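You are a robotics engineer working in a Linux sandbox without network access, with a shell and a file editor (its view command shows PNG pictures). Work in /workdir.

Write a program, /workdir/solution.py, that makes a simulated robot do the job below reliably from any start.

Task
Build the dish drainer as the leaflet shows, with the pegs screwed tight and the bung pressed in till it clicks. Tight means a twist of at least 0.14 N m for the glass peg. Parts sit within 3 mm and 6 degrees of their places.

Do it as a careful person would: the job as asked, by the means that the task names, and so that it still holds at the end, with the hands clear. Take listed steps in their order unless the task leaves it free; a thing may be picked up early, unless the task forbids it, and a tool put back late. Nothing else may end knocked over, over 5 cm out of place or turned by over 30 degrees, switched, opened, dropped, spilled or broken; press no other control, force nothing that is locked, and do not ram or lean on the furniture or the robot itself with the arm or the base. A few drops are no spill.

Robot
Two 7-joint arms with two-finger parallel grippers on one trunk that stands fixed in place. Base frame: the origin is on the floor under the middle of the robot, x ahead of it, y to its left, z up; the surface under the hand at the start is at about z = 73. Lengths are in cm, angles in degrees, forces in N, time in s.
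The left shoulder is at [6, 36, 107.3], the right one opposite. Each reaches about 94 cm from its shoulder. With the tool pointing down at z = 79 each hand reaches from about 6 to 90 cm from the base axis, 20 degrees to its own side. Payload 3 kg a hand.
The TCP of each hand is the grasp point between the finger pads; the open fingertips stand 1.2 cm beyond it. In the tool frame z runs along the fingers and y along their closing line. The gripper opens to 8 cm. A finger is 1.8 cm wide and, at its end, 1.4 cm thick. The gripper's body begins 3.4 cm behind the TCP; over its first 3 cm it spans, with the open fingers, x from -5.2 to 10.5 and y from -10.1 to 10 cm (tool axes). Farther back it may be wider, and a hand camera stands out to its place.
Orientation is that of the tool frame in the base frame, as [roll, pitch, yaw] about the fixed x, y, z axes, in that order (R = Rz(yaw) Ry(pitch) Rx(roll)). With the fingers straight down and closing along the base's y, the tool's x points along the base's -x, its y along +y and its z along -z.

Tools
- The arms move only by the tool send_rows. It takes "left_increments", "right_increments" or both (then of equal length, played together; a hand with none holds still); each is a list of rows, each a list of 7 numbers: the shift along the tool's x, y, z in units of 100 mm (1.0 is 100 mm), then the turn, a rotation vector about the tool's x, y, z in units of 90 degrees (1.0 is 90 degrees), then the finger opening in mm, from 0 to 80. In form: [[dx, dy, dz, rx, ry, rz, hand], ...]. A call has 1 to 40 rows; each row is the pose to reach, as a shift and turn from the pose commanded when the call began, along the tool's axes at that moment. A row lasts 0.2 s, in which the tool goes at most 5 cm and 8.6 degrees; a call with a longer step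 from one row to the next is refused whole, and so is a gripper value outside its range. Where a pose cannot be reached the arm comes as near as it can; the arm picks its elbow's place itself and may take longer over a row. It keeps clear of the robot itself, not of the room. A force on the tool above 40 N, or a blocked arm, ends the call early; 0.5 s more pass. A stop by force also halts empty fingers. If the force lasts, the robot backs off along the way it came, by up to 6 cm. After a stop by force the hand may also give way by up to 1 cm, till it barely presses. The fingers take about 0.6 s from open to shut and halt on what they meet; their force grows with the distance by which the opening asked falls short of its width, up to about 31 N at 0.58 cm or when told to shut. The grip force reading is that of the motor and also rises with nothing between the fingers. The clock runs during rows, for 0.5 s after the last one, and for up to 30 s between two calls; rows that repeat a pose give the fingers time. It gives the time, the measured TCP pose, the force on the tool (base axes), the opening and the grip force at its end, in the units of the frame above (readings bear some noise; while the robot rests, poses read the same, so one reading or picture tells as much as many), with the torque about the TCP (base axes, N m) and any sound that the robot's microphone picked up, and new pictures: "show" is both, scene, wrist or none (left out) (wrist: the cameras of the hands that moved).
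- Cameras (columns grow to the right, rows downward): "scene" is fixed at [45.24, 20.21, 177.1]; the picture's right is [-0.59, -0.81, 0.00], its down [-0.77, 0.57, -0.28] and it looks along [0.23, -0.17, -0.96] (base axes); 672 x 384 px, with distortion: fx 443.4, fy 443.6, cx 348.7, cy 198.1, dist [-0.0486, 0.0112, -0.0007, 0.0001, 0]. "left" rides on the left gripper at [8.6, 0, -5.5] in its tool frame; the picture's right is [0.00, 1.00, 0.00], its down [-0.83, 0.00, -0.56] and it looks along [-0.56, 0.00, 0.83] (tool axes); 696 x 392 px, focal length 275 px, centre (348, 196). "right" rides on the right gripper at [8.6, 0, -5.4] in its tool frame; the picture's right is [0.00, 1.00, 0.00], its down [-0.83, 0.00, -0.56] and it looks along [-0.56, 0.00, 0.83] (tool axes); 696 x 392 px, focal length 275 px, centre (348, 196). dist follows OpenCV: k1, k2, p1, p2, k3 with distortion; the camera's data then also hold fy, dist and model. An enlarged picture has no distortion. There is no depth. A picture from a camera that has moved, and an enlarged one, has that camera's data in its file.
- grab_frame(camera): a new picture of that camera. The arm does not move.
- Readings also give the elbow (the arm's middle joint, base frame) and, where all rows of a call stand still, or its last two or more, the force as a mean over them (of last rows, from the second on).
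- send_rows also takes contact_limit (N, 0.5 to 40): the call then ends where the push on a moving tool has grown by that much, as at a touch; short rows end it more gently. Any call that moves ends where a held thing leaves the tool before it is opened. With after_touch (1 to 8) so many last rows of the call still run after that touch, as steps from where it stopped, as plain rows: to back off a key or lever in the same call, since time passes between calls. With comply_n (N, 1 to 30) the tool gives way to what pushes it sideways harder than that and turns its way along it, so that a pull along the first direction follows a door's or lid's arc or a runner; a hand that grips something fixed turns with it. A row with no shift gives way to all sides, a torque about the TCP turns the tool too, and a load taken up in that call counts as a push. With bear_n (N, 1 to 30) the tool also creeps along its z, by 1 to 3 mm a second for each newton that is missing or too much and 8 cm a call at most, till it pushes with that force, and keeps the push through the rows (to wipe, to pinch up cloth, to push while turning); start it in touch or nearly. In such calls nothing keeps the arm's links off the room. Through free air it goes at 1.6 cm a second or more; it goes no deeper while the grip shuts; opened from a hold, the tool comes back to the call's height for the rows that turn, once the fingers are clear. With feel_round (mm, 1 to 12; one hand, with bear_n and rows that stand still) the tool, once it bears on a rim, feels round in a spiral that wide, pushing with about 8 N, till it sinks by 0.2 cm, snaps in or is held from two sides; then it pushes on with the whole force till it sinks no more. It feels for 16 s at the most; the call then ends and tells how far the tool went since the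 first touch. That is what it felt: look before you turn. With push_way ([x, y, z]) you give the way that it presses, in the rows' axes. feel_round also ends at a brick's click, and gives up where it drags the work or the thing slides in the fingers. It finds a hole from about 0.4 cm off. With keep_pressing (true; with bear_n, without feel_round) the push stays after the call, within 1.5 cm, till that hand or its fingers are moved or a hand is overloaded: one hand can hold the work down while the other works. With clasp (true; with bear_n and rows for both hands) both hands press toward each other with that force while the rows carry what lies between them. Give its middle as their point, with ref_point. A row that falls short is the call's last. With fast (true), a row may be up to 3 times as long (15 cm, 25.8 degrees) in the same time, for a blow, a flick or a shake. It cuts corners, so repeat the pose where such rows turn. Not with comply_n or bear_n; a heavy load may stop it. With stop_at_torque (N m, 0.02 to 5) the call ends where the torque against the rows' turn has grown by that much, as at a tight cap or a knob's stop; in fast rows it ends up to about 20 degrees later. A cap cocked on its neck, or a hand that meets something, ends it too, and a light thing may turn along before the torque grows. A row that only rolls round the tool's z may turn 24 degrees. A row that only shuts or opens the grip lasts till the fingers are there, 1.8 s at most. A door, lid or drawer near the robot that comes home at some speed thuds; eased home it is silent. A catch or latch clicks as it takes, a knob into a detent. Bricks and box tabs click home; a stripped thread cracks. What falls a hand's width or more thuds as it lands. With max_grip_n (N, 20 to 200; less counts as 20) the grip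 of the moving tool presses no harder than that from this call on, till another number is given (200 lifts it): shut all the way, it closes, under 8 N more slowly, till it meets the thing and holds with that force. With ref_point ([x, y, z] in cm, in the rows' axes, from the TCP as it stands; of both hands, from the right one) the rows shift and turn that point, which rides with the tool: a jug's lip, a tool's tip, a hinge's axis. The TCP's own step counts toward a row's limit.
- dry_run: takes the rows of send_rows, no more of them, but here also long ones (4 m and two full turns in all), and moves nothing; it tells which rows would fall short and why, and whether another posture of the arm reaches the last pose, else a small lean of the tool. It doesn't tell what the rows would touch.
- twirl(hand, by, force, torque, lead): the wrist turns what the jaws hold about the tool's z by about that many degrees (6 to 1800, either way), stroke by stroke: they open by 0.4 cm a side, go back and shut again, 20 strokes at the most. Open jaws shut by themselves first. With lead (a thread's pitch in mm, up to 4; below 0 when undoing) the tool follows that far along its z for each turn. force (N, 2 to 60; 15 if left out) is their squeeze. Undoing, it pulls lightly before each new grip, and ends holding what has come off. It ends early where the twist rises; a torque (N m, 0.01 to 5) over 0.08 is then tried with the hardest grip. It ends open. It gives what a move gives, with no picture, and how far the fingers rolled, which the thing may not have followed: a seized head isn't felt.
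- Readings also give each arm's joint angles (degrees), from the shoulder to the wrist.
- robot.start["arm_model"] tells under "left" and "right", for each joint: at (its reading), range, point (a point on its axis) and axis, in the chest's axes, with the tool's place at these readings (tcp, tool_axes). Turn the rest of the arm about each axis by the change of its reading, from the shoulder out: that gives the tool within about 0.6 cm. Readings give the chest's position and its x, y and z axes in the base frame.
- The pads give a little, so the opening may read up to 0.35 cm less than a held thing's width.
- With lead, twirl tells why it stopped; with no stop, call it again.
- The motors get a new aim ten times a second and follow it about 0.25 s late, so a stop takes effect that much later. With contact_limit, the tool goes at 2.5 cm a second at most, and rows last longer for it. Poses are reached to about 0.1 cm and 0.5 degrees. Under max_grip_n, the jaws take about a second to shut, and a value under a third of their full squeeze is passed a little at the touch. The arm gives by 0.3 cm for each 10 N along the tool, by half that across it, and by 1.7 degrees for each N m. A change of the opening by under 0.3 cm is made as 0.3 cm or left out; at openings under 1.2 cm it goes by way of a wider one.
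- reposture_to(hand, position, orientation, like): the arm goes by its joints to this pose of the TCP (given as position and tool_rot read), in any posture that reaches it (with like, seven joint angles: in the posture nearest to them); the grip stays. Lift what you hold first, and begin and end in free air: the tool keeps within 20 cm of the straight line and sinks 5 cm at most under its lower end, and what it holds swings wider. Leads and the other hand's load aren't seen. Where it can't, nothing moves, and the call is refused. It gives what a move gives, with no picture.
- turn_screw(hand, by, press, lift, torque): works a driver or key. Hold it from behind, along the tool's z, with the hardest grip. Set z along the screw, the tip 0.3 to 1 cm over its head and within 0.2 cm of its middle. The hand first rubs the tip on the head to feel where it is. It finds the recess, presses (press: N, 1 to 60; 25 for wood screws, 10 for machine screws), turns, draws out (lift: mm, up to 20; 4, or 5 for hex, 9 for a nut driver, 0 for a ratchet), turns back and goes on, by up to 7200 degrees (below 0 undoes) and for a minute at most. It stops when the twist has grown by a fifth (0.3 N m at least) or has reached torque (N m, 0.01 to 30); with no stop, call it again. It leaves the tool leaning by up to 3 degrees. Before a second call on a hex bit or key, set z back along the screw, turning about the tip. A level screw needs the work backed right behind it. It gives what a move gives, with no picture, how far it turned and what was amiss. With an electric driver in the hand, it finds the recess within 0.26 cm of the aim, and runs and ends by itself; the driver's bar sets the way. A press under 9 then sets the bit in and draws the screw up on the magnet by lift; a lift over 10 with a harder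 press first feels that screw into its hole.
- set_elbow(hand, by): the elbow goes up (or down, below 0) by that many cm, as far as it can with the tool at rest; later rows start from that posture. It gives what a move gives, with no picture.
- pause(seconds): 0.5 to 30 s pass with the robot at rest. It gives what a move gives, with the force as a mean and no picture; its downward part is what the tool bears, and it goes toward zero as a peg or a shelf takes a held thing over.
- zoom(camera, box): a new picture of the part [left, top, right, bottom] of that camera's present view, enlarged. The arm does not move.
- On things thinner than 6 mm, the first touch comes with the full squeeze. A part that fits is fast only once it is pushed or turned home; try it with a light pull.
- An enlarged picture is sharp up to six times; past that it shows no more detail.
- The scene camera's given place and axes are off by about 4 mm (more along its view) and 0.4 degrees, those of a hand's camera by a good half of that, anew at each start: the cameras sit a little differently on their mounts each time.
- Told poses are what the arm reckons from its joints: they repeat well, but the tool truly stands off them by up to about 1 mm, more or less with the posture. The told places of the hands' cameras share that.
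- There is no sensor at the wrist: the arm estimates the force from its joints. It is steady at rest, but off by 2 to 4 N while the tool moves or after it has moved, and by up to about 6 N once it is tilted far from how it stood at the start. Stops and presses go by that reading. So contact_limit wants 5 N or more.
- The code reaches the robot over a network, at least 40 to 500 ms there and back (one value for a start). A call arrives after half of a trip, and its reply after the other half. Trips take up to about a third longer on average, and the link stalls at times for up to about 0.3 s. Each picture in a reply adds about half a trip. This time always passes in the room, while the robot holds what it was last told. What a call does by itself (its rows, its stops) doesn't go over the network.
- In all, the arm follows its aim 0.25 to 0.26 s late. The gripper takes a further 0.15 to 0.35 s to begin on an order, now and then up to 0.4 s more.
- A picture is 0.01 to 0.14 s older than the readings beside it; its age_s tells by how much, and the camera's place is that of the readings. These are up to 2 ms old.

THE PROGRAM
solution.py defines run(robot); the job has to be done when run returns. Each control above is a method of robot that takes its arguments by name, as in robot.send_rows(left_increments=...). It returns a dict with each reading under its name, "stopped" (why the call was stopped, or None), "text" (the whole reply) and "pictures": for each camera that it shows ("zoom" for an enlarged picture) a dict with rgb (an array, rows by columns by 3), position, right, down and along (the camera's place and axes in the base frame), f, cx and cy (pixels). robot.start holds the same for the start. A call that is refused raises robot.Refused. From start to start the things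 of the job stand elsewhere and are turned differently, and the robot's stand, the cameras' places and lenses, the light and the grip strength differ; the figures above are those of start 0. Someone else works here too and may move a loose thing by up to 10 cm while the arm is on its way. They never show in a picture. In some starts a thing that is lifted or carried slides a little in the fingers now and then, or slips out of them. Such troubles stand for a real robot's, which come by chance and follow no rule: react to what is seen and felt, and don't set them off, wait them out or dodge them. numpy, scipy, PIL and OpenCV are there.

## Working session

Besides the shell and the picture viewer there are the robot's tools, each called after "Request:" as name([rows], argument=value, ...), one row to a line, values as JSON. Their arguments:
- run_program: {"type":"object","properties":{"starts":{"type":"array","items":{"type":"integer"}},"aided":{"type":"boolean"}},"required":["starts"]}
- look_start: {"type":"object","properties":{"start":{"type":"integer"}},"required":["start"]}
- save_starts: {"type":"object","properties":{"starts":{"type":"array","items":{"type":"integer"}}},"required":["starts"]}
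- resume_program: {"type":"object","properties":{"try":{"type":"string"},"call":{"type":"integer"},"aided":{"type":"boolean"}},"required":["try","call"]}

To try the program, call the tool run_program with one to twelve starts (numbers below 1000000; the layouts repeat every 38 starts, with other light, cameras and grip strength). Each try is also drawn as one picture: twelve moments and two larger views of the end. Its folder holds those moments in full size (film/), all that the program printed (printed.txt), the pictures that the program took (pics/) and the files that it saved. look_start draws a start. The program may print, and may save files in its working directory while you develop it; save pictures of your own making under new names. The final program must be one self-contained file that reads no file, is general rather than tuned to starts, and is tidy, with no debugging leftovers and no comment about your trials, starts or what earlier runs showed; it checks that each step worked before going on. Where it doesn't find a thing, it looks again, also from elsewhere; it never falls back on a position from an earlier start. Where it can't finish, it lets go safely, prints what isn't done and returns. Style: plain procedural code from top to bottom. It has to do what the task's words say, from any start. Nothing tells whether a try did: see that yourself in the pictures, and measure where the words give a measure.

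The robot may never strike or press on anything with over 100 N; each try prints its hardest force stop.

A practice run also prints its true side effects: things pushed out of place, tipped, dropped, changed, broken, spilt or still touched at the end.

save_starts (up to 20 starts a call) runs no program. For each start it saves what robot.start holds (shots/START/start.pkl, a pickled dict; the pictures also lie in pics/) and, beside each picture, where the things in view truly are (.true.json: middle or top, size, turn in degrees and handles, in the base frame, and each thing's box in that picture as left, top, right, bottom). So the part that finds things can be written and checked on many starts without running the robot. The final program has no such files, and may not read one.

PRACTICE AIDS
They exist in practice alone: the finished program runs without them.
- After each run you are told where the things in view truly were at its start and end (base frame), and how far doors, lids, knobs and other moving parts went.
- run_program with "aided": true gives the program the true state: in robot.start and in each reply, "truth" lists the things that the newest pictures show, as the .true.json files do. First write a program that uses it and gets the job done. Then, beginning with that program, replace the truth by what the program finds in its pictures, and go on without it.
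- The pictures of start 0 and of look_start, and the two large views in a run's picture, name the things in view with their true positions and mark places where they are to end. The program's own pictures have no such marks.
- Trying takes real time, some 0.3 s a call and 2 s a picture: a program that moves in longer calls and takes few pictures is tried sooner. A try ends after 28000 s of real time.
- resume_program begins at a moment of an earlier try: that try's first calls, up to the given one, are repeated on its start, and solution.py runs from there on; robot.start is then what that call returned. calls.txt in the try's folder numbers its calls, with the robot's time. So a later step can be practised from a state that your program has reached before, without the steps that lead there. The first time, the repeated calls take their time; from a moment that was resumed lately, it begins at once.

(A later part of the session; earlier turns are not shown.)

```bash
cd /workdir && cat src/45_find.py src/50_plan.py
```

```text
# ---------------------------------------------------------------- finding the parts

def specks(kind, count=70):
    """Points spread through the part, many of them near its ends, in groups of one material that each must show."""
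    chance = np.random.default_rng(0)
    pieces = KIT[kind]["pieces"]
    sizes = np.array([np.linalg.norm(np.ptp(corners, axis=0)) for corners, _ in pieces])
    groups = {}
    for (corners, material), size in zip(pieces, sizes):
        n = int(round(count * size / sizes.sum()))
        a, b = corners[chance.integers(len(corners), size=(2, n))]
        points = a + chance.beta(0.4, 0.4, (n, 1)) * (b - a)
        if kind == "rail":  # or a pose that bridges two rails would seem as good
            points[n // 3:, 0] = np.linspace(-10, 10, n - n // 3)
        points += (corners.mean(0) - points) * np.minimum(0.2 / np.ptp(corners, axis=0), 0.5)
        if kind == "hoop":
            a, b = corners.reshape(2, -1, 3).mean(1)
            points = a + (np.arange(n)[:, None] + 0.5) / n * (b - a)
        limb = int(corners[:, 0].mean() / 5)
        groups.setdefault((material, limb), []).append(points - middle_of(kind))
    return [(np.vstack(points), material) for (material, _), points in groups.items()]


def evidence(view, material, others):
    """For each pixel, from -1 to 1, whether it speaks against or for the material; nan where it can't tell."""
    hidden = hidden_mask(view) > 0
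    if material == "pale":  # it shows against the board, not against the table or the base
        like, against = mask_of(view, "white"), 1
        board, base = carry(S["board"], BOARD * (0.97, 0.99, 0)), carry(S["base"], BASE["pieces"][0][0])
        hidden |= (like > 0.3) & (paint(view, [board]) <= paint(view, [base], 2))
    else:
        like = mask_of(view, material)
        against = 0.15 + 0.85 * np.maximum(mask_of(view, "board"), mask_of(view, "white"))
    like = np.clip(1.5 * like, 0, 1)
    image = (like - against * (1 - like)) * (1 - paint(view, others, 1))
    return np.where(hidden, np.nan, image).astype(np.float32)


def poses_of(rest, x):
    """Poses from rows of: the middle's place, a lean about x and y, a yaw."""
    T = np.tile(np.eye(4), (len(x), 1, 1))
    lean = Rotation.from_rotvec(x[:, 3:6] * (1, 1, 0), degrees=True)
    T[:, :3, :3] = (lean * Rotation.from_rotvec(x[:, 3:6] * (0, 0, 1), degrees=True)).as_matrix() @ rest[:3, :3]
    T[:, :3, 3] = x[:, :3]
    return T


def agreement(groups, T, views, images, stands=True):
    """How well the pictures bear out each of the poses T, from -1 to 1."""
    shares = []
    for points, material in groups:
        world = points @ T[:, :3, :3].transpose(0, 2, 1) + T[:, None, :3, 3]
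        values = np.hstack([sample(image[material], np.clip(project(view, world), -9, 999), np.nan)
                            for view, image in zip(views, images)])
        if stands:
            values[np.hstack([behind_stand(view, world) for view in views])] = np.nan
        seen = np.isfinite(values).sum(1)
        weight = np.maximum(seen + 0.25 * (values.shape[1] - seen), len(points) * min(len(views), 1.5))
        shares.append(np.nansum(values, 1) / weight)
    return (np.mean(shares, 0) + np.min(shares, 0)) / 2


def widened(image, pixels):
    """The evidence spread out, so that a guess which is off by some pixels still finds support."""
    kernel = cv2.getStructuringElement(cv2.MORPH_ELLIPSE, (2 * pixels + 1,) * 2)
    spread = cv2.dilate(cv2.GaussianBlur(np.nan_to_num(image), (0, 0), pixels / 4), kernel)
    return cv2.GaussianBlur(spread, (0, 0), pixels / 2) + 0 * image


def on_table(points):
    """Whether these points lie low over the table, and not on the leaflet."""
    x, y, z = carry(inv(S["board"]), points).T
    return (np.abs(y) < TABLE[:, 1].max()) & ((x < 19) | (np.abs(y) > 22)) & (z < 12)


def varied(x):
    """The rows of poses without those that are much like an earlier one."""
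    return x[np.sort(np.unique(np.round(x[:, [0, 1, 2, 5]] / (1.5, 1.5, 1.5, 20)), axis=0, return_index=True)[1])]


def search(kind, views, others, near):
    """Poses, best first, at which the part's colours fill the places where the views would show it.

    They lie within near[2] of the point near[:2]."""
    chance = np.random.default_rng(len(others))
    groups, ground, found = specks(kind), relief([]), []
    images = [{m: evidence(view, m, others) for m in {m for _, m in groups}} for view in views]
    scales = [view["f"] / np.linalg.norm(eye(view)[:3, 3] - (*near[:2], S["board"][2, 3])) for view in views]
    blurred = [{m: widened(e, int(0.4 * scale) + 1) for m, e in image.items()} for image, scale in zip(images, scales)]
    for rest in KIT[kind]["rests"]:
        height = carry(resting(kind, rest, 0, 0, 0), middle_of(kind))[2]

        def merit(x, maps):
            gap = x[:, 2] - height - level_at(ground, x)
            return (agreement(groups, poses_of(rest, x), views, maps, maps is images and kind in SLOTS)
                    - 0.003 * np.hypot(x[:, 3], x[:, 4]) - 0.03 * np.abs(gap) - np.maximum(-gap - 1, 0))

        def improve(x, maps, steps):
            for size in steps:
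                moves = chance.normal(size=(len(x), 24, 6)) * size * np.array([0.6, 0.6, 0.4, 4, 4, 8])
                moves *= chance.random(moves.shape) < 0.6
                moves[:, 0] = 0
                tried = x[:, None] + moves
                x = tried[np.arange(len(x)), merit(tried.reshape(-1, 6), maps).reshape(len(x), -1).argmax(1)]
            return x[np.argsort(-merit(x, maps))]

        guesses = [np.zeros((0, 6))]
        for (view, image), (points, material) in itertools.product(zip(views, images), groups):
            pixels = np.argwhere(np.nan_to_num(image[material]) > 0.6)[:, ::-1]
            if len(pixels) > 5:
                x = np.zeros((20000, 6))
                x[:, 5] = chance.uniform(-180, 180, len(x))
                x[::3, 5] = heading(S["board"][:3, 0]) + 90 * np.round(x[::3, 5] / 90)
                propped = np.arange(len(x)) % 2
                x[:, 3:5] = propped[:, None] * chance.normal(0, 12, (len(x), 2))
                above = height + propped * chance.uniform(0, 3, len(x))
                arm = np.einsum("nij,nj->ni", poses_of(rest, x)[:, :3, :3], chance.choice(points, len(x)))
                pixels = chance.choice(pixels, len(x))
                for _ in range(2):
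                    x[:, :3] = on_level(view, pixels, (level_at(ground, x) + above + arm[:, 2])[:, None]) - arm
                guesses.append(x)
        x = np.vstack(guesses)
        x = x[on_table(x[:, :3]) & (np.linalg.norm(x[:, :2] - near[:2], axis=1) < near[2])]
        if len(x):
            x = chance.permutation(x)[:20000]
            x = improve(varied(x[np.argsort(-merit(x, blurred))])[:100], blurred, (1.5, 1.2, 1, 1, 0.7, 0.5))
            x = varied(x)[:24]
            for slot in SLOTS.get(kind, []) if rest is UPRIGHT else []:
                guess = as_six(S["board"] @ slot @ shift(*middle_of(kind)))
                if np.linalg.norm(guess[:2] - near[:2]) < near[2]:
                    x = np.vstack([x, guess])
            x = improve(x, images, 0.8 ** np.arange(12))
            chosen = []
            for value, pose in zip(merit(x, images), poses_of(rest, x) @ shift(*-middle_of(kind))):
                if len(chosen) < 3 and all(apart(kind, pose, taken) > 0.8 for _, taken in chosen):
                    chosen.append((value, pose))
            found += chosen
    return sorted(found, key=lambda pair: -pair[0])


def twins_of(kind):
    return np.array([turn("z", 360 * k / KIT[kind]["twins"]) for k in range(KIT[kind]["twins"])])


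def apart(kind, A, B):
    """How far, at the most, a point of the part lies from its like, between two poses."""
    corners = corners_of(kind)
    if KIT[kind]["twins"] > 2:
        corners = corners * (0, 0, 1)
    return min(np.linalg.norm(carry(A, corners) - carry(B @ twin, corners), axis=1).max()
               for twin in twins_of(kind)[:2])


def levelled(kind, pose):
    """The nearest pose, with the same middle, in which the part would rest on a level top."""
    up = pose[2, :3]
    if KIT[kind]["twins"] > 2 and abs(up[2]) < 0.7:
        up = unit(up * (1, 1, 0))
    else:
        up = np.sign(up) * (np.abs(up) == np.abs(up).max())
    up, middle = pose[:3, :3] @ up, carry(pose, middle_of(kind))
    return shift(*middle) @ turn(unit(np.cross(up, UP)), angle(up, UP)) @ shift(*-middle) @ pose


def refit(kind, pose, views, play=0.6, others=()):
    """Fits a part that stands or lies somewhere: level, unless a tilt suits the views clearly better."""
    pivot = shift(*carry(pose, middle_of(kind)))
    level = levelled(kind, pose)
    for _ in range(2):
        gap = headroom(relief([]), carry(level, corners_of(kind)))
        down = abs(gap) < 0.4 and (kind, round(level[2, 2])) != ("hoop", 1)
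        spread = (1, 1, 0.2 * (not down), 0, 0, 10)
        level, quality = fit(KIT[kind], raised(level, -gap * down), views, spread, play, pivot, others)
        if down:
            break
    if quality < 0.9:
        tilted, better = fit(KIT[kind], pose, views, (1, 1, 0.3, 6, 6, 10), play, pivot, others)
        if better > quality + 0.1:
            return tilted, better
    return level, quality


def hollow_seen(poses, views):
    """From -1 to 1, whether the holder is dark within its open end and bright on its closed one."""
    votes = []
    for (pose, view), (z, way) in itertools.product(zip(poses, views), ((8.95, 1), (0, -1))):
        end = carry(pose, block(np.linspace(-3.4, 3.4, 12), np.linspace(-2.1, 2.1, 8), (z,)))
        pixels = project(view, end)
        levels = sample(view["rgb"], pixels)[sample(hidden_mask(view), pixels, 1) == 0, 1] / S["white"][view["hand"]][1]
        if way * unit(eye(view)[:3, 3] - end.mean(0)) @ pose[:3, 2] > 0.3 and len(levels) > 40:
            votes.append(way * np.clip((0.31 - np.percentile(levels, 15)) / 0.1, -1, 1))
    return sum(votes) / max(len(votes), 1)


def marks_seen(kind, poses, views):
    """From -1 to 1, whether each view shows the holes that it would with the part at its pose."""
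    if kind == "holder":
        return hollow_seen(poses, views)
    shape = {"pieces": [], "rims": KIT[kind].get("rims", ())}
    found = []
    for pose, view in zip(poses, views):
        near = max(1.5, 0.08 * view["f"] / np.linalg.norm(eye(view)[:3, 3] - pose[:3, 3]))
        pairs = match(view, outline(view, shape, pose, hidden_mask(view)), pose, round(2 * near))
        found += list(np.abs(misses(view, pairs, pose)) < near)
    return (2 * sum(found) - len(found)) / max(len(found), 30 * len(views))


def find(kind, views, known, near):
    """The pose of one more part of this kind in the views, or None."""
    hiding = [piece for part in known if kind != "hoop" for piece in pieces_of(part)]
    colours = {material for _, material in KIT[kind]["pieces"]}
    alike = [piece for part in known if KIT[part["kind"]]["pieces"][0][1] in colours for piece in pieces_of(part)]
    ground, judged = relief([]), [(0.9, 0, None)]

    def judge(value, guess):
        pose, quality = refit(kind, guess, views, 0.6, hiding)
        # views from different sides disagree a little about the place, so each is also fitted by itself
        poses, shares = zip(*[fit(KIT[kind], pose, [view], (0.02, 0.02, 0.02, 0, 0, 0), 0.25, None, hiding)
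                              for view in views])
        quality = max(quality, np.mean(shares))
        gap = headroom(ground, carry(pose, corners_of(kind)))
        total = value + quality + 0.5 * marks_seen(kind, poses, views) - 0.3 * min(abs(gap), 1)
        note("   guess", kind, "%.2f %.2f %.2f" % (value, quality, total), carry(pose, middle_of(kind)), pose[:3, 2]) if S.get("verbose") else 0  # dbg
        centre = carry(pose, middle_of(kind))
        if quality > 0.35 and on_table(centre) and all(np.linalg.norm(centre_of(p) - centre) > 1 for p in known):
            judged.append((total, value, pose))

    guesses = search(kind, views, alike, near)
    for value, guess in guesses:
        if value > max(0.25, guesses[0][0] - 0.2):
            judge(value, guess)
    merit, value, best = max(judged, key=lambda entry: entry[0])
    if kind == "rail" and best is not None:  # its four long sides differ only in their holes
        for roll in (90, 180, 270):
            judge(value, best @ shift(0, 0, 1) @ turn("x", roll) @ shift(0, 0, -1))
        merit, value, best = max(judged, key=lambda entry: entry[0])
    note("find", kind, "%.2f" % merit, *((carry(best, middle_of(kind)), best[:3, 2], "yaw %.1f" % heading(best[:3, 0])) if best is not None else ()))  # dbg
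    return best


def look_around(target, distance, span, hand=None):
    """Views of a place, `span` to each side, from up to three directions."""
    hand = hand or min(HANDS, key=lambda h: np.linalg.norm(target - S["shoulder"][h]))
    heights, views = surroundings(grow=4), []
    for yaws in ((-80, -55, -30), (0,), (80, 55, 30)):
        for yaw, lean, farther in itertools.product(yaws, (0, 15, 30), (0, 7, 14)):
            T = viewpoint(hand, target, distance + farther, yaw, lean)
            if strain(hand, T) < 3 and room(hand, T[None], hand_points(8), heights)[0] > 1.5:
                bring_in(hand, T, 8.0)
                views.append(look(hand, target + block((-span, span), (-span, span), (0,))))
                break
    return views


def survey(hand, place):
    """Looks over a part of the table and notes the parts whose places aren't known."""
    target = carry(S["board"], place)
    views = look_around(target, 38, 30, hand)
    for kind in KIT:
        for part in S["parts"]:
            if views and part["kind"] == kind and part["pose"] is None:
                part["pose"] = find(kind, views, standing(), (target[0], target[1], 30))
                if part["pose"] is None:
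                    break
                part["seen"], part["sure"] = centre_of(part), False


def inspect(part):
    """Looks closely, from several sides, where the part was last seen. Returns whether it is there."""
    part["pose"], target = None, part["seen"]
    size = np.linalg.norm(np.ptp(corners_of(part["kind"]), axis=0)) / 2
    views = look_around(target, 20 + size / 2, size + 3)
    if views:
        part["pose"] = find(part["kind"], views, standing(), (target[0], target[1], size + 4))
    if part["pose"] is not None:
        part["seen"], part["sure"] = centre_of(part), True
    return part["pose"] is not None


def locate(part):
    """Looks for a part, first round its last place and then all over the table."""
    places = [(x, y, 0) for x in (0, -24) for y in (-30, 0, 30)] + [(20, -40, 0), (20, 40, 0)]
    if part["seen"] is not None:
        last = carry(inv(S["board"]), part["seen"]) * (1, 1, 0)
        places = [last] + sorted(places, key=lambda place: np.linalg.norm(place - last))
    for place in places:
        part["pose"] = None
        survey(None, place)
        if part["pose"] is not None and inspect(part):
            return True
    return False


# ---------------------------------------------------------------- choosing hands and grips

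BACK = shift(0, 0, -3.0)  # the last stretch, along the fingers


def grips_of(kind):
    """The tool poses, in the part's frame, at which the hand's body keeps clear of it; their spans, costs and points.

    A span is the part's width, the fingers' opening, and how much deeper they go if nothing stops them."""
    if kind not in S["grips"]:
        grips, points = [], filling(kind)
        flips = (0,) if KIT[kind]["twins"] > 2 else (0, 180)
        for point, closing, width, opening, widest, on_pad, cost in HOLDS[kind]:
            for slant, flip, (x, z) in itertools.product(np.arange(-172.5, 181, 7.5), flips, on_pad):
                if abs(slant) <= widest:
                    G = shift(*point) @ closing @ facing((0, 0, 0), flip, slant) @ shift(-x, 0, -z)
                    q = carry(inv(G), points)
                    if not any(np.any((q[:, 0] > xs[0] - 0.3) & (q[:, 0] < xs[1] + 0.3) & (np.abs(q[:, 1]) < ys[1] + 0.3)
                                      & (q[:, 2] < zs[1] + 0.4)) for xs, ys, zs in HAND_BOXES):
                        span = (width, opening, 0.35 * (on_pad is TIP))
                        grips.append((G, span, cost + min(abs(slant), 60) / 25 + 2 * np.hypot(x, z - 0.3), point))
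        S["grips"][kind] = [np.array(column) for column in zip(*grips)]
    return S["grips"][kind]


def access(kind, pose, heights, skew=0):
    """For each hand and grip, the cost of holding the part at this pose, and the best tool pose for it.

    With a skew the fingers come turned about the vertical, and turn the part as they shut."""
    grips, spans, _, points = grips_of(kind)
    poses = pose @ twins_of(kind)
    tools = turn("z", skew) @ poses[None] @ grips[:, None]
    pivots = np.einsum("tij,gj->gti", poses[:, :3, :3], points) + poses[:, :3, 3]
    tools[..., :3, 3] += pivots - carry(turn("z", skew), pivots)
    costs = np.full((2,) + tools.shape[:2], np.inf)
    for h, hand in enumerate(HANDS):
        steep = (tools[..., 2, 2] < -0.45) & (np.abs(tools[..., 2, 1]) < 0.5)
        T = tools[steep]
        costs[h][steep] = (strain(hand, T) + 0.3 * np.minimum(strain(hand, raised(T @ BACK, 6)), 10)
                           + (np.arccos(np.clip(-T[:, 2, 2], -1, 1)) / 0.6) ** 2)
        for opening in set(spans[:, 1]):
            pick = np.isfinite(costs[h]) & (spans[:, 1:2] == opening)
            if pick.any():
                free = np.minimum(*[room(hand, T, hand_points(opening), heights)
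                                    for T in (tools[pick], tools[pick] @ BACK)])
                costs[h][pick] += np.where(free < 0.08, np.inf, 3 * np.maximum(0.5 - free, 0))
    best = costs.argmin(2)
    return costs.min(2), tools[np.arange(len(grips)), best]


def lay_bys(part, heights):
    """Free poses in which the part can be set down between two grips."""
    kind = part["kind"]
    rests = {"rail": KIT["rail"]["rests"][:1 if part["pose"][2, 2] > 0.7 else 4],  # to roll it, it is stood on end
             "peg": KIT["peg"]["rests"][:1 if part["pose"][2, 2] > 0.7 else 2], "holder": KIT["holder"]["rests"][:3],
             "bung": [turn("y", tilt) for tilt in (0, 10, 90, 105)]}.get(kind, [])  # a tilted bung settles by itself
    level = S["board"][2, 3] - BOARD_THICKNESS
    near, far = (cv2.dilate(heights, np.ones((size, size), np.uint8)) for size in (13, 81))
    spots = [(-21, -8), (-21, 8), (-20, 0), (-20, -16), (-20, 16), (-28, -8), (-28, 8)]
    spots = sorted((carry(S["board"], (x, y, 0)) for x, y in spots), key=lambda spot: level_at(far, spot) > level + 5)
    poses = []
    if kind == "divider" and abs(part["pose"][2, 2]) < 0.7:  # with its top over the board's edge it can be taken aslant
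        flat = [S["board"] @ resting(kind, turn("y", -90) @ turn("z", 90), -11.6, y, 0) for y in (-20, -27, 30, 35)]
        return [T for T in flat if headroom(heights, carry(T, filling(kind))) > -0.05]
    for rest in rests:
        upright = rest[2, 2] > 0.999
        for yaw in range(0, 360, 45) if not upright else (0,) if KIT[kind]["twins"] > 2 else (0, 60, 90, 120):
            here = [resting(kind, turn("z", yaw) @ rest, x, y, level) for x, y, _ in spots]
            free = [T for T in here if level_at(near, carry(T, filling(kind))).max() < level + 0.05]
            poses += free if upright else free[:2]
    return poses


def route(part, goal, heights, detours=True):
    """The first leg of the best way to bring the part to the goal (None: to any lay-by), or None if there is none.

    A leg has the hand, the part's width, the tool poses at which it is taken and left, and the whole way's cost."""
    kind = part["kind"]
    grips, spans, grip_costs, _ = grips_of(kind)
    most = {"bung": 40, "hoop": 20}.get(kind, 0)
    for skew in sorted(range(-most, most + 1, 10), key=abs):
        places, options = [part["pose"]], [access(kind, part["pose"], heights, skew)]
        if np.isfinite(options[0][0]).any():
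            break
    else:
        return None
    if goal is not None:  # a peg is turned by the wrist, a hoop is set in with its bar deep between the pads
        unfit = {"peg": np.abs(grips[:, 2, 2]) < 0.999,
                 "hoop": (spans[:, 2] > 0) & (goal[2, 2] > 0.999)}.get(kind, False)
        cost, tools = access(kind, goal, heights)
        places.append(goal)
        options.append((cost + np.where(unfit, np.inf, grip_costs), tools))
    if goal is None or (detours and (skew or np.min(options[0][0] + options[1][0] + grip_costs) > 5)):
        places += lay_bys(part, heights)
        options += [access(kind, pose, heights) for pose in places[len(options):]]
    costs = np.array([cost + 3 * (k > 1 and 0.1 < abs(places[k][2, 2]) < 0.99) for k, (cost, _) in enumerate(options)])
    legs = np.array([np.min(cost + costs + grip_costs, axis=(1, 2)) for cost in costs]) + 4
    if skew and goal is not None and goal[2, 2] > 0.999:
        legs[0, 1] = np.inf
    to_go = np.where(np.arange(len(places)) == 1, 0, np.inf) if goal is not None else np.zeros(len(places))
    for _ in range(3):
        to_go = np.minimum(to_go, np.min(legs + to_go, axis=1))
    if len(places) < 2 or not np.isfinite(legs[0, 1:] + to_go[1:]).any():
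        return None
    k = 1 + np.argmin(legs[0, 1:] + to_go[1:])
    h, g = np.unravel_index(np.argmin(costs[0] + costs[k] + grip_costs), costs[0].shape)
    return {"hand": HANDS[h], "grip": grips[g], "span": spans[g] + (0.007 * abs(skew), 0, 0),
            "take": options[0][1][h, g], "leave": options[k][1][h, g],
            "last": goal is not None and k == 1, "cost": legs[0, k] + to_go[k]}
```

```bash
cd /workdir && cat src/60_handle.py
```

```text
# ---------------------------------------------------------------- taking and leaving

def in_front(view, part):
    """The pieces of other parts that are nearer to the camera than this one."""
    distance = np.linalg.norm(centre_of(part) - eye(view)[:3, 3])
    return [piece for piece in silhouettes(part) if np.linalg.norm(piece.mean(0) - eye(view)[:3, 3]) < distance]


def holding(hand):
    """Whether the fingers are still as far apart as the part is wide; if not, the part counts as lost."""
    part = S["held"].get(hand)
    if part and reading(hand, "width") < max(part["width"] - 0.45, 0.15):
        note("LOST", part["kind"], S["reply"]["stopped"])  # dbg
        part.update(seen=tool(hand)[:3, 3] * (1, 1, 0) + UP * S["board"][2, 3], pose=None)
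        del S["held"][hand]
    return hand in S["held"]


def back_off(hand, opening=None):
    """Draws the open fingers away from what they were round."""
    if opening is not None:
        grip(hand, opening)
    back = tool(hand) @ BACK
    send(hand, line(hand, tool(hand), back, 1.5) + line(hand, back, raised(back, 5)))


def take(part, leg, lift=3):
    """Looks at the part once more, grips it and lifts it. Returns whether the hand holds it."""
    hand, kind = leg["hand"], part["kind"]
    width, opening, deeper = leg["span"]
    if not bring_in(hand, raised(leg["take"] @ BACK, 5), opening):
        return False
    view = look(hand, np.vstack(pieces_of(part)), 2.0)
    pivot = shift(*centre_of(part)) @ turn("z", heading(part["pose"][:3, 0]))
    spread = (0.5, 0.5, 0.02, 1.0 if kind == "hoop" else 0.2, 0.2, 3)
    pose, quality = fit(KIT[kind], part["pose"], [view], spread, 0.7, pivot, in_front(view, part))
    note("take", kind, hand, "q%.2f" % quality, as_six(inv(part["pose"]) @ pose), pose[:3, 3])  # dbg
    if quality < (0.35 if kind == "hoop" else 0.5):
        part["pose"] = None
        return False
    moved, T = apart(kind, pose, part["pose"]), pose @ inv(part["pose"]) @ leg["take"]
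    part["pose"], part["seen"] = pose, carry(pose, middle_of(kind))
    if moved > 0.8:
        return False
    move(hand, T @ BACK)
    move(hand, T @ shift(0, 0, deeper), step=0.3 if deeper else 0.5, contact_limit=8)
    if deeper:
        ease(hand)
    miss = as_six(inv(T) @ tool(hand))
    if np.linalg.norm(miss[:3] - (0, 0, deeper / 2)) < 0.45 and -0.35 < grip(hand, 0) - width < 0.25:
        S["held"][hand] = part
        part.update(in_hand=inv(leg["grip"] @ nudge(miss * (1, 0, 1, 0, 1, 0))), home=T @ inv(leg["grip"]))
        part.update(width=width, opening=opening)
        move(hand, raised(tool(hand), lift), step=0.8)
        return holding(hand)
    back_off(hand, opening)
    part["pose"] = None
    return False


def check_grip(hand, view):
    """Finds from the view how the part now lies between the fingers: as it was taken, or slid.

    Returns whether it shows that clearly enough to be fitted."""
    part = S["held"][hand]
    shape, pose = KIT[part["kind"]], view["tool"] @ part["in_hand"]
    roll, pitch = {"hoop": (2, 1), "peg": (0.2, 0.2)}.get(part["kind"], (0.3, 1))
    found, quality = fit(shape, pose, [view], (0.04, 0.02, 0.04, roll, 0.6 * pitch, 0.3), 0.3, view["tool"])
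    note("in hand", part["kind"], "q%.2f" % quality, as_six(inv(view["tool"]) @ found @ inv(part["in_hand"])))  # dbg
    for drop in (0, 0.6, 1.2) if quality < 0.9 else ():
        start = pose if not drop else view["tool"] @ shift(*-drop * view["tool"][2, :3] * (1, 0, 1)) @ part["in_hand"]
        slid, better = fit(shape, start, [view], (0.1, 0.02, 0.2, roll, 3 * pitch, 0.3), 0.7, view["tool"])
        note("   slid?", "q%.2f" % better, as_six(inv(view["tool"]) @ slid @ inv(part["in_hand"]))) if better > quality + 0.03 else 0  # dbg
        if better > quality + 0.12:
            found, quality = slid, better - 0.1
    if quality > 0.35:
        part["in_hand"] = inv(view["tool"]) @ found
    return quality > (0.2 if part["kind"] == "bung" else 0.4)


def let_go(hand):
    part = S["held"].pop(hand)
    part["pose"] = tool(hand) @ part["in_hand"]
    part["seen"] = centre_of(part)
    if part["kind"] == "hoop":  # it comes to rest between the fingers before they open wide
        send(hand, [tool(hand)] * 5, 0.95)
    back_off(hand, part["opening"])


def set_down(hand, target):
    """Stands the held part on the table, at this pose."""
    part = S["held"][hand]
    travel(hand, raised(target, 3) @ inv(part["in_hand"]))
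    if holding(hand):
        part["sure"] = check_grip(hand, snap(hand)) and part["kind"] != "bung"
        T = target @ inv(part["in_hand"])
        if move(hand, raised(T, 0.6), step=0.5, contact_limit=8):
            move(hand, raised(T, -0.15), step=0.15, contact_limit=6)
    if holding(hand):
        let_go(hand)
        part["pose"] = target


def put_back(hand):
    """Sets the held part down on a free spot of the table if the hand reaches one, else where it came from."""
    part, heights = S["held"][hand], surroundings()
    places = [T @ twin for T in lay_bys(part, heights) for twin in twins_of(part["kind"])]
    tools = np.array([T @ inv(part["in_hand"]) for T in places + [part["home"]]])
    costs = strain(hand, tools) + 20 * (1 + tools[:, 2, 2])
    costs[room(hand, tools, hand_points(part["opening"]), heights) < 0.1] = np.inf
    costs[-1] = 20
    set_down(hand, tools[np.argmin(costs)] @ part["in_hand"])


def drag(part):
    """Lays the fingertips on a part that is hemmed in and draws it to where it can be gripped, if there is a way."""
    kind, heights, options = part["kind"], surroundings(part), []
    points = carry(part["pose"], filling(kind))
    crest = points[points[:, 2] > points[:, 2].max() - 0.25]
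    top = crest[np.argmin(np.linalg.norm(crest - crest.mean(0), axis=1))] + 1.2 * UP
    tools = np.array([facing(top, yaw, lean) for yaw in range(-180, 180, 15) for lean in (0, -20, 20)])
    bare = surroundings(part, grow=0)
    for way in circle(3.0, 0, 12):
        before, after = headroom(bare, points), min(headroom(bare, points + share * way) for share in (0.5, 1))
        if after > min(before, 0) - 0.2:
            effort = np.min(access(kind, shift(*way) @ part["pose"], heights)[0])
            for hand in HANDS:
                free = np.minimum(*[room(hand, T, hand_points(0), heights) for T in (tools, shift(*way) @ tools)])
                costs = strain(hand, tools) + 30 * (1 + tools[:, 2, 2]) + np.where(free < 0.2, np.inf, 0)
                options.append((effort + costs.min(), hand, tools[costs.argmin()], way))
    cost, hand, T, way = min(options, key=lambda option: option[0], default=(np.inf,) * 4)
    note("drag", kind, cost, hand, way)  # dbg
    if cost < np.inf:
        T = shift(*-0.2 * way) @ T
        bring_in(hand, raised(T, 4), 0.0)
        move(hand, raised(T, 0.8))
        lower(hand, T[2, 3] - 0.3)
        send(hand, line(hand, tool(hand), shift(*way) @ tool(hand), 0.25), bear_n=5)
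        back_off(hand)
        part.update(seen=centre_of(part) + way / 2, sure=False)
    return cost < np.inf


def bring(part, pose):
    """Fetches the part and sets it down at this pose. Returns whether it was let go there."""
    got = fetch([part], pose)
    if got:
        set_down(*got)
    return bool(got) and part["pose"] is not None


def hang_up(hoop, goal):
    """Lays the bar of a hoop that can't go straight to its holes across the holder's rim, where it swings upright.

    Returns whether there was a way to try that."""
    if hoop["kind"] != "hoop" or goal[2, 2] < 0.999:
        return False
    holder = next(part for part in S["parts"] if part["kind"] == "holder")
    heights = surroundings(holder, grow=45)
    spots = [S["board"] @ shift(-25, y, -BOARD_THICKNESS) @ turn("z", 90) for y in (0, 12, -12)]
    spot = min(spots, key=lambda T: round(float(level_at(heights, T[:3, 3]))))

    def on_rim(tilt):
        return spot @ shift(0, 0, 9.25) @ turn("z", 90) @ turn("x", tilt) @ shift(0, 0, -8.23)

    poses = [on_rim(way * np.clip(angle(hoop["pose"][:3, 2], UP), 5, 100)) for way in (1, -1)]
    costs = [(route(hoop, T, surroundings(hoop)) or {"cost": np.inf})["cost"] for T in poses]
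    if min(costs) == np.inf:
        return False
    if (holder["pose"] is None or apart("holder", holder["pose"], spot) > 0.5) and not bring(holder, spot):
        return False
    if bring(hoop, poses[np.argmin(costs)]):
        S["reply"] = S["robot"].pause(seconds=30)
        S["calls"] += 1  # dbg
        hoop.update(pose=on_rim(0), seen=carry(on_rim(0), middle_of("hoop")), sure=True)
    return True


def clear_way(part):
    """Moves aside the loose part that most hinders the hand at this one. Returns whether there was one."""
    def effort(*gone):
        return np.min(access(part["kind"], part["pose"], surroundings(part, *gone))[0] + grips_of(part["kind"])[2])

    def distance(neighbour):
        return np.linalg.norm(centre_of(neighbour) - centre_of(part))

    loose = [p for p in standing(part) if not p["fitted"] and p["kind"] not in SLOTS and distance(p) < 16]
    if effort() < np.inf or effort(*loose) == np.inf:
        return False
    for neighbour in sorted(loose, key=lambda p: (effort(p), distance(p))):
        leg = route(neighbour, None, surroundings(neighbour))
        note("clear way", neighbour["kind"], centre_of(neighbour), leg is not None)  # dbg
        if leg:
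            if take(neighbour, leg):
                set_down(leg["hand"], leg["leave"] @ inv(leg["grip"]))
            return True
    return False


def in_the_way(part):
    """Whether the part lies on the base or in front of it."""
    x, y, _ = carry(inv(S["base"]), centre_of(part))
    return x < 12 and abs(y) < 19


def astray(part):
    return in_the_way(part) or (part["kind"] == "hoop" and part["pose"][2, 2] < 0.99)


def threaded(part):
    """Whether this is a hoop that passes under another one, which would come along with it."""
    bars = [np.minimum(piece, (999, 999, piece[:, 2].min()))
            for hoop in standing(part) if hoop["kind"] == "hoop" for piece in pieces_of(hoop)]
    return part["kind"] == "hoop" and headroom(relief(bars), carry(part["pose"], filling("hoop"))) < -1.5


def fetch(parts, goal):
    """Gets one of these like parts into a hand that can bring it to the goal.

    Returns the hand and the part's pose to be, or None."""
    missing = set()
    for _ in range(14):
        for k, part in enumerate(parts):
            if part["pose"] is not None and not part["sure"]:
                inspect(part)
            if part["pose"] is None and k not in missing and not locate(part):
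                missing.add(k)
        loose = [part for part in parts if part["pose"] is not None and not threaded(part)]
        loose.sort(key=lambda p: (not astray(p), (route(p, goal, surroundings(p), False) or {"cost": 99})["cost"]))
        for part in loose:
            leg = route(part, goal, surroundings(part))
            if leg or (astray(part) and hang_up(part, goal)) or (in_the_way(part) and drag(part)):
                break
        else:
            if not any(clear_way(part) or hang_up(part, goal) or drag(part) for part in loose):
                return None
        if leg:
            note("leg", part["kind"], leg["hand"], "%.1f" % leg["cost"], leg["last"], lean_and_yaw(leg["hand"], leg["take"]), lean_and_yaw(leg["hand"], leg["leave"]))  # dbg
        if leg and take(part, leg):
            if leg["last"]:
                return leg["hand"], leg["leave"] @ inv(leg["grip"])
            set_down(leg["hand"], leg["leave"] @ inv(leg["grip"]))
    return None
```

```bash
cd /workdir && cat src/70_fit.py src/80_run.py src/90_dbg.py src/91_dev.py efull.py
```

```text
# ---------------------------------------------------------------- fitting

# how deep each part goes into its place, how far short of that it may seem to stay, and the push that ends it
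FITS = {"rail": (STUD_TOP - BOSS_TOP, 0.3, 12), "peg": (0.5, 0.3, 0), "hoop": (1.4, 0.35, 10),
        "bung": (0.8, 0.65, 27), "holder": (1.15, 0.45, 0), "divider": (8.6, 0.5, 0)}
THREAD, PITCH, TIGHT = 0.4, 0.1, 0.25  # a peg's travel on its stud; the twist asked, with a margin, in N m


def base_moved(base):
    for part in S["parts"]:
        if part["fitted"]:
            part["pose"] = base @ inv(S["base"]) @ part["pose"]
    S["base"] = base


def seek_base(hand):
    """Looks for the base from above. Returns whether it was found."""
    for yaw, distance in ((0, 36), (40, 42), (-40, 42)):
        bring_in(hand, viewpoint(hand, S["base"][:3, 3], distance, yaw * side_of(hand), 8))
        base = find_base(snap(hand))
        if base is not None:
            base_moved(base)
            return True
    return False


def follow_base(view, hiding):
    """Corrects the base's pose from a view at close range. Returns whether it was where it was thought to be."""
    base, quality = fit(BASE, S["base"], [view], (0.1, 0.1, 0.02, 0, 0, 0.2), 0.45, None, silhouettes() + hiding)
    note("base q%.2f" % quality, as_six(inv(S["base"]) @ base), as_six(inv(S["board"]) @ base))  # dbg
    if quality > 0.6:
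        base_moved(base)
    return quality > 0.6


def socket(kind, view, hiding):
    """The base's pose as told by the edges right at the place for this kind of part, and how well they show."""
    hosts = [part for part in standing() if part["fitted"]
             and part["kind"] == {"peg": "rail", "hoop": "rail", "divider": "holder"}.get(kind)]
    rims = {"bung": [DRAIN_RIM], "holder": [FRAME_RIM]}.get(kind, []) + [
        (carry(inv(S["base"]) @ part["pose"], rim), way, material)
        for part in hosts for rim, way, material in KIT[part["kind"]]["rims"]]
    pivot = S["base"] @ shift(*np.vstack([rim for rim, _, _ in rims] or [UP]).mean(0))
    base, quality = fit({"pieces": [], "rims": rims}, S["base"], [view], (0.06, 0.06, 0, 0, 0, 0.1), 0.3, pivot,
                        silhouettes(*hosts) + hiding)
    note("socket q%.2f" % quality, as_six(inv(pivot) @ base @ inv(S["base"]) @ pivot))  # dbg
    return base if quality > 0.5 else S["base"], quality


def sight(hand, goal, height):
    """Hovers over the goal and looks at the held part and the base. Returns the tool pose that fits the part."""
    for sought in (False, True):
        part = S["held"][hand]
        travel(hand, raised(S["base"] @ goal, height) @ inv(part["in_hand"]))
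        if not holding(hand):
            return None
        view = snap(hand)
        if not check_grip(hand, view):
            return None
        hiding = pieces_of(dict(part, pose=view["tool"] @ part["in_hand"]))
        there = follow_base(view, hiding)
        base, quality = socket(part["kind"], view, hiding)
        if there or sought or quality > 0.8:
            return base @ goal @ inv(part["in_hand"])
        if not seek_base(hand) or not holding(hand):
            break
    return None


def line_up(hand, T):
    """Brings the held part, with the tool at T, as near to its place as the arm allows."""
    part = S["held"].get(hand)
    corners = carry(part["in_hand"], corners_of(part["kind"])) if part else np.zeros((1, 3))
    for _ in range(3):
        move(hand, T, step=1.0)
        if np.linalg.norm((carry(T, corners) - carry(tool(hand), corners))[:, :2], axis=1).max() < 0.08:
            break


def wiggle(hand, T, phase):
    """Bears lightly on the held part and stirs it about the place of T, so that it finds its way in."""
    here = shift(*(T - tool(hand))[:2, 3] / 2, 0) @ tool(hand)
    poses = []
    for k in range(1, 25):
        radius, a = 0.28 * np.sin(np.pi * k / 24), k + phase
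        poses.append(shift(radius * np.cos(a), radius * np.sin(a), 0) @ here @ turn("z", 2.5 * radius * np.sin(1.7 * a)))
    send(hand, poses, bear_n=6, push_way=[float(x) for x in -tool(hand)[2, :3]])
    ease(hand)


def lower(hand, level):
    """Goes down a little past this level, or till the held part meets something."""
    way = tool(hand)[2, 3] - level + 0.4
    move(hand, raised(tool(hand), -way), step=0.15 if way < 5 else 0.25, contact_limit=7)


def corner_first(hand, T):
    """Dips a corner of the holder into the frame, slides it into the frame's corner, and lets the rest follow."""
    corner = shift(*carry(T @ S["held"][hand]["in_hand"], (0, 0, 0))) @ S["base"] @ shift(-4.2, 2.8, 0)
    corner[:3, 3] -= S["base"][:3, 3]
    tilt = nudge([0, 0, 0, -4, -3, 0])

    def held(inward, height, lean):
        return corner @ shift(inward, -inward, height) @ lean @ inv(corner) @ T

    depth = FITS["holder"][0]
    line_up(hand, held(0.35, depth + 0.3, tilt))
    lower(hand, held(0, depth - 0.35, tilt)[2, 3])
    height = tool(hand)[2, 3] - held(0, 0, tilt)[2, 3]
    note("insert corner dipped %.2f" % (depth - height))  # dbg
    move(hand, held(-0.25, height + 0.03, tilt), step=0.15, contact_limit=10)
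    lower(hand, held(0, 0.4, tilt)[2, 3])
    height = tool(hand)[2, 3] - held(0, 0, tilt)[2, 3]
    note("insert corner dipped %.2f" % (depth - height))  # dbg
    move(hand, held(-0.1, height + 0.1, UPRIGHT), step=0.2, contact_limit=10)


def insert(hand, goal):
    """Lowers the held part into its place, stirring it where it catches. Returns whether it went in."""
    kind = S["held"][hand]["kind"]
    depth, slack, force = FITS[kind]
    clicks = S["clicks"]
    for _ in range(3):
        T = sight(hand, goal, depth + 1.5)
        if T is None:
            return False

        def short():
            return tool(hand)[2, 3] - T[2, 3]

        if kind == "holder":
            corner_first(hand, T)
        else:
            line_up(hand, raised(T, depth + 0.3))
        for phase in range(4):
            if phase:
                wiggle(hand, T, 2 * phase)
                note("insert wiggled", "short %.2f" % short())  # dbg
            if short() > (slack if phase else 0) and (phase == 0 or kind in ("rail", "divider")):
                lower(hand, T[2, 3])
            note("insert", kind, "short %.2f" % short(), "of", depth)  # dbg
            if force and (short() < slack or kind == "bung"):
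                push(hand, force + 4 * phase * (kind == "bung"), max(short(), 0))
                note("insert pushed", "short %.2f" % short(), S["clicks"])  # dbg
            if not holding(hand):
                return False
            if short() < slack or S["clicks"] > clicks or (kind == "bung" and phase == 2):
                return True
        move(hand, raised(T, depth + 1.5), step=0.8)
        if not holding(hand):
            return False
    return False


def press_home(hand, part):
    """Presses on the bung with the closed fingertips. Returns whether it clicked or went all the way down."""
    clicks, top = S["clicks"], carry(part["pose"], (0, 0, 2.2 + 1.15))
    tools = np.array([facing(top, yaw, lean) for yaw in range(-180, 180, 10) for lean in (0, -8, 8)])
    free = room(hand, tools, hand_points(0), surroundings(part))
    T = tools[np.argmin(strain(hand, tools) + 10 * np.maximum(0.7 - free, 0) + 100 * (1 + tools[:, 2, 2]))]
    travel(hand, raised(T, 2.5), 0.0)
    for force in (31, 36):
        if S["clicks"] == clicks:
            line_up(hand, raised(T, 1.1))
            push(hand, force, 1.1)
    short = tool(hand)[2, 3] - T[2, 3]
    note("pressed home", "short %.2f" % short, S["clicks"] - clicks)  # dbg
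    back_off(hand)
    return S["clicks"] > clicks or abs(short) < 0.18


def screw(hand):
    """Turns the peg between the fingers till it is tight. Returns whether the twist rose to what was asked."""
    for _ in range(4):
        S["reply"] = S["robot"].twirl(hand=hand, by=1800, force=15, torque=TIGHT, lead=10 * PITCH)
        told(hand, 0, "twirl", tool(hand))  # dbg
        why = S["reply"]["stopped"] or ""
        slip = re.search(r"at about ([\d.]+) N m", why)
        if "torque asked" in why or (slip and float(slip[1]) > 0.7 * TIGHT):
            return True
        if "nothing" in why:
            break
    return False


def screw_again(peg):
    """Grips a peg anew where it stands on its stud and turns it on. Returns whether it is tight."""
    place = inv(S["base"]) @ peg["pose"]
    for _ in range(3):
        leg = route(peg, peg["pose"], surroundings(peg), False)
        if leg is None:
            break
        tight = take(peg, leg, 0) and screw(leg["hand"])
        if leg["hand"] in S["held"]:
            let_go(leg["hand"])
        peg["pose"] = S["base"] @ place
        if tight:
            return True
        seek_base(leg["hand"])
    return False


def as_seen(part, views, proud=0.0):
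    """The pose of a part in its place as the views show it, sunk or leaning, and how well it shows."""
    kind, place = part["kind"], raised(part["pose"], proud)
    sunk = [carry(place, np.minimum(corners, (99, 99, FITS[kind][0]))) for corners, _ in KIT[kind]["pieces"]
            if kind in ("hoop", "divider") and corners[:, 2].min() < FITS[kind][0]]
    spread = (0.03, 0.03, 0.2, 1.5, 0.2, 0.3) if kind == "hoop" else (0.03, 0.03, 0.2, 0.5, 0.5, 0.5)
    pose, quality = fit(KIT[kind], place, views, spread, 0.8, place, in_front(views[0], part) + sunk)
    note("in place", kind, "q%.2f" % quality, as_six(inv(place) @ pose))  # dbg
    return pose, quality


def in_place(part, hand, proud=0.0):
    """Looks whether the part sits in its place: at once, and in doubt again from several sides."""
    def sits(views):
        pose, quality = as_seen(part, views, proud)
        off = as_six(inv(part["pose"]) @ pose)
        return quality > 0.5 and np.hypot(*off[:2]) < 0.4 and off[2] < proud + 0.3 and np.linalg.norm(off[3:]) < 6

    view = snap(hand)
    follow_base(view, [])
    if sits([view]):
        return True
    seek_base(hand)
    return sum(sits([view]) for view in look_around(centre_of(part), 24, 9, hand)) > 1


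def install(kind, goal):
    """Fetches a part of this kind and fits it at the goal, a pose in the base's frame. Returns whether it sits."""
    parts = [part for part in S["parts"] if part["kind"] == kind and not part["fitted"]]
    for _ in range(5):
        got = fetch(parts, S["base"] @ goal)
        if got is None:
            return False
        hand, turned = got[0], inv(S["base"]) @ got[1]
        part, clicks = S["held"][hand], S["clicks"]
        if insert(hand, turned):
            tight = kind == "peg" and screw(hand)
            let_go(hand)
            part["pose"], part["fitted"] = S["base"] @ raised(turned, -THREAD * (kind == "peg")), True
            if tight or S["clicks"] > clicks:
                in_place(part, hand)  # dbg
                return True
            if in_place(part, hand, {"peg": 0.25, "bung": 0.55}.get(kind, 0)):
                if kind == "peg":
                    return screw_again(part)
                if kind != "bung" or press_home(hand, part):
                    return True
            part["pose"], part["fitted"] = None, False
        elif holding(hand):
            put_back(hand)
    return False


def straighten(hoop, pose):
    """Sets the fingers astride a leaning hoop and slowly pushes its top till it stands upright in its holes."""
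    costs, tools = access("hoop", hoop["pose"], surroundings(hoop))
    h, g = np.unravel_index(np.argmin(costs + grips_of("hoop")[2]), costs.shape)
    hand, upright = HANDS[h], raised(tools[h, g], 0.2)
    aside = (pose @ inv(hoop["pose"]) @ upright - upright)[:3, 3] * (1, 1, 0)
    leaning = shift(*aside) @ upright
    bring_in(hand, raised(leaning, 4), 1.25)
    line_up(hand, raised(leaning, 1.6))
    if move(hand, leaning, step=0.3, contact_limit=6) or tool(hand)[2, 3] < leaning[2, 3] + 0.3:
        move(hand, shift(*-0.2 * unit(aside)) @ upright, step=0.1)
        move(hand, upright, step=0.1)
    back_off(hand)


def hoops_upright():
    """Looks along the fitted hoops and straightens those that lean. Returns whether all stand upright."""
    hoops = [part for part in S["parts"] if part["kind"] == "hoop" and part["fitted"]]
    for attempt in range(5):
        target = np.mean([centre_of(hoop) for hoop in hoops], 0)
        views = [viewpoint(hand, target, 26, heading(S["base"][:3, 0]), 8) for hand in HANDS]
        h = np.argmin([strain(hand, T) + 2 * (hand == "right") for hand, T in zip(HANDS, views)])
        bring_in(HANDS[h], views[h], 8.0)
        view = snap(HANDS[h])
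        follow_base(view, [])
        seen = [(hoop, *as_seen(hoop, [view])) for hoop in hoops]
        leaning = [(hoop, pose) for hoop, pose, quality in seen if quality > 0.5 and angle(pose[:3, 2], UP) > 1.9]
        if not leaning or attempt == 4:
            return not leaning
        for hoop, pose in leaning:
            straighten(hoop, pose)


def draw_nearer():
    """Pulls the base a little toward the robot if a stud lies too far off for an upright hand."""
    def out_of_reach(by):
        tops = [carry(S["base"], (STUD_X - by, y, RAIL_TOP + 7.7)) for y in STUD_Y]
        return any(min(strain(hand, facing(top)) for hand in HANDS) > 1.2 for top in tops)

    by = next((by for by in np.arange(0, 4.6, 0.3) if not out_of_reach(by)), 4.6)
    if by:
        behind_rim = S["base"] @ facing((-7.4, 0, TRAY_FLOOR + 1.5))
        hand = min(HANDS, key=lambda h: strain(h, behind_rim))
        bring_in(hand, raised(behind_rim, 4), 5.0)
        move(hand, behind_rim, step=0.5, contact_limit=7)
        move(hand, tool(hand) @ shift(by + 0.7, 0, 0), step=0.4, contact_limit=20)
        move(hand, tool(hand) @ shift(-0.5, 0, 0))
        back_off(hand)
        base_moved(S["base"] @ shift(-by, 0, 0))
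        seek_base(hand)


def get_ready():
    """Finds the base, learns how the cameras sit and notes where the parts lie. Returns whether that went well."""
    S["board"] = S["base"] = shift(70, 0, 74)
    S["parts"] = [{"kind": kind, "pose": None, "seen": None, "fitted": False, "sure": False}
                  for kind in KIT for _ in range(KIT[kind]["count"])]
    move("left", facing((53, 43, 103)))
    move("right", facing((54, -5, 110)))
    base = find_base(snap("right"))
    if base is not None:
        S["base"] = base
    elif not seek_base("right"):
        return False
    S["board"], S["mapped"], bases = S["base"], True, []
    for hand in ("right", "left"):
        base, quality = learn_camera(hand)
        if quality < 0.9 and seek_base(hand):
            base, quality = learn_camera(hand)
        if quality < 0.6:
            return False
        bases.append(as_six(base) * (1, 1, 1, 0, 0, 1))
        S["board"] = S["base"] = nudge(np.mean(bases, 0))
        survey(hand, (1, 28 * side_of(hand), 0))
    for part in S["parts"]:
        part["sure"] = part["kind"] != "bung"
    return True


def steps():
    """The leaflet's steps: each part's kind and its pose in the base's frame as it is put in."""
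    middle = np.mean(STUD_Y)
    return ([("rail", shift(x, middle, BOSS_TOP) @ turn("z", 90)) for x in (STUD_X, -STUD_X)]
            + [("peg", shift(x, y, RAIL_TOP + THREAD)) for x in (STUD_X, -STUD_X) for y in STUD_Y]
            + [("hoop", shift(0, middle + y, RAIL_TOP - FITS["hoop"][0])) for y in HOOP_HOLES]
            + [("bung", shift(*DRAIN[:2], DRAIN[2] - FITS["bung"][0])), ("holder", shift(*FRAME, TRAY_FLOOR)),
               ("divider", shift(*FRAME, TRAY_FLOOR + 0.4) @ turn("z", 90))])


def build(to_do):
    """Works the steps off the list. Returns what stopped it, or None."""
    if not get_ready():
        return "the base was not found"
    checkpoint("ready")  # dbg
    draw_nearer()
    while to_do:
        kind, goal = to_do[0]
        if not install(kind, goal):
            return f"the next {kind} could not be found or fitted"
        to_do.pop(0)
        if kind == "hoop":
            hoops_upright()
        note("STEP", 13 - len(to_do), kind); checkpoint("s%d" % (13 - len(to_do)))  # dbg
    return None if hoops_upright() else "a hoop still leans"


def clear_hands():
    for hand in HANDS:
        if holding(hand):
            put_back(hand)
        park(hand)


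def run(robot):
    wake(robot)
    to_do = steps()
    try:
        trouble = build(to_do)
    except robot.Refused as refusal:
        trouble = f"a move was refused: {refusal}"
    if trouble:
        print(f"Not finished: {trouble}. Still to fit: {', '.join(kind for kind, _ in to_do) or 'nothing'}.")
    else:
        print("The dish drainer is built.")
    clear_hands()
import os, pickle, time, traceback  # dbg
np.set_printoptions(precision=2, suppress=True, linewidth=220)  # dbg
def note(*a):  # dbg
    if S.get("logfile") == "-": return print(*a)  # dbg
    with open(S.get("logfile", "log.txt"), "a") as f: print(S.get("reply", {}).get("time_s", ""), "#%d" % S.get("calls", 0), *a, file=f)  # dbg
def draw(view, pairs, T):  # dbg
    im = view.setdefault("dbg", np.ascontiguousarray(np.clip(view["rgb"] * 190 / S["white"][view["hand"]][1], 0, 255).astype(np.uint8)[:, :, ::-1]))  # dbg
    for p, r in zip(project(view, carry(T, pairs[0])), misses(view, pairs, T)):  # dbg
        cv2.circle(im, (int(round(p[0])), int(round(p[1]))), 1, (0, 255, 0) if abs(r) < 1.5 else (0, 0, 255), -1)  # dbg
    if "tag" in view: cv2.imwrite(view["tag"] + ".jpg", im)  # dbg
def keep(view):  # dbg
    S["calls"] = S.get("calls", 0) + 1; S["pics"] = S.get("pics", 2) + 1  # dbg
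    view["tag"] = "d%04d" % S["calls"]; note("pic", view["hand"], view["tag"], "f%.0f" % view["f"], "w", view["width"])  # dbg
def told(hand, n, options, A):  # dbg
    S["calls"] = S.get("calls", 0) + 1; r = S["reply"]; T = tool(hand)  # dbg
    more = " | ".join(l for l in r["text"].split("\n") if not l.startswith(("left_", "right_", "chest", "time_s", "stops so far", "force stops so", "hardest press")) and "joints allow" not in l)  # dbg
    if isinstance(options, dict): options = " ".join("%s=%s" % (k[:7], v) for k, v in options.items() if k != "push_way")  # dbg
    note("  ", hand[0], n, T[:3, 3], "y%.0f t%.0f" % (heading(-T[:3, 0]), angle(-UP, T[:3, 2])), "e", T[:3, 3] - A[:3, 3], Rotation.from_matrix(T[:3, :3] @ A[:3, :3].T).as_rotvec(degrees=True).round(1), "F", reading(hand, "contact_force"), "T", reading(hand, "torque"), "w", reading(hand, "width"), "q", np.r_[reading(hand, "joint angles"), reading(hand, "elbow")].round(0).astype(int), options or "", more)  # dbg
def checkpoint(name):  # dbg
    note("CHECKPOINT", name, "call", S["calls"])  # dbg
    pickle.dump({k: v for k, v in S.items() if k not in ("robot", "reply", "grips")}, open("cp_%s.pkl" % name, "wb"))  # dbg
def restore(robot, blob):  # dbg
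    import base64, zlib  # dbg
    S.update(pickle.loads(zlib.decompress(base64.b64decode(blob))), robot=robot, reply=robot.start, grips={})  # dbg
_run=run
def run(robot):
    try: _run(robot)
    except Exception:
        note(traceback.format_exc()); print(traceback.format_exc()[-200:])
```

```bash
cd /workdir && ls runs/021_start161 | grep -v '^d0' | head -30; ls runs/021_start161/film | head -30; tail -c 2500 runs/021_start161/printed.txt; cat runs/021_start161/calls.txt | tail -5
```

```text
calls.txt
cp_ready.pkl
cp_s0.pkl
cp_s1.pkl
cp_s10.pkl
cp_s11.pkl
cp_s12.pkl
cp_s13.pkl
cp_s2.pkl
cp_s3.pkl
cp_s4.pkl
cp_s5.pkl
cp_s6.pkl
cp_s7.pkl
cp_s8.pkl
cp_s9.pkl
film
film.png
log.txt
pics
printed.txt
solution.py
00_0s.png
01_22s.png
02_74s.png
03_131s.png
04_165s.png
05_204s.png
06_243s.png
07_394s.png
08_581s.png
09_802s.png
10_1010s.png
11_1216s.png
The dish drainer is built.
408 1210.5 s send_rows
409 1210.7 s zoom
410 1212.4 s send_rows
411 1212.5 s zoom
412 1215.6 s send_rows
```

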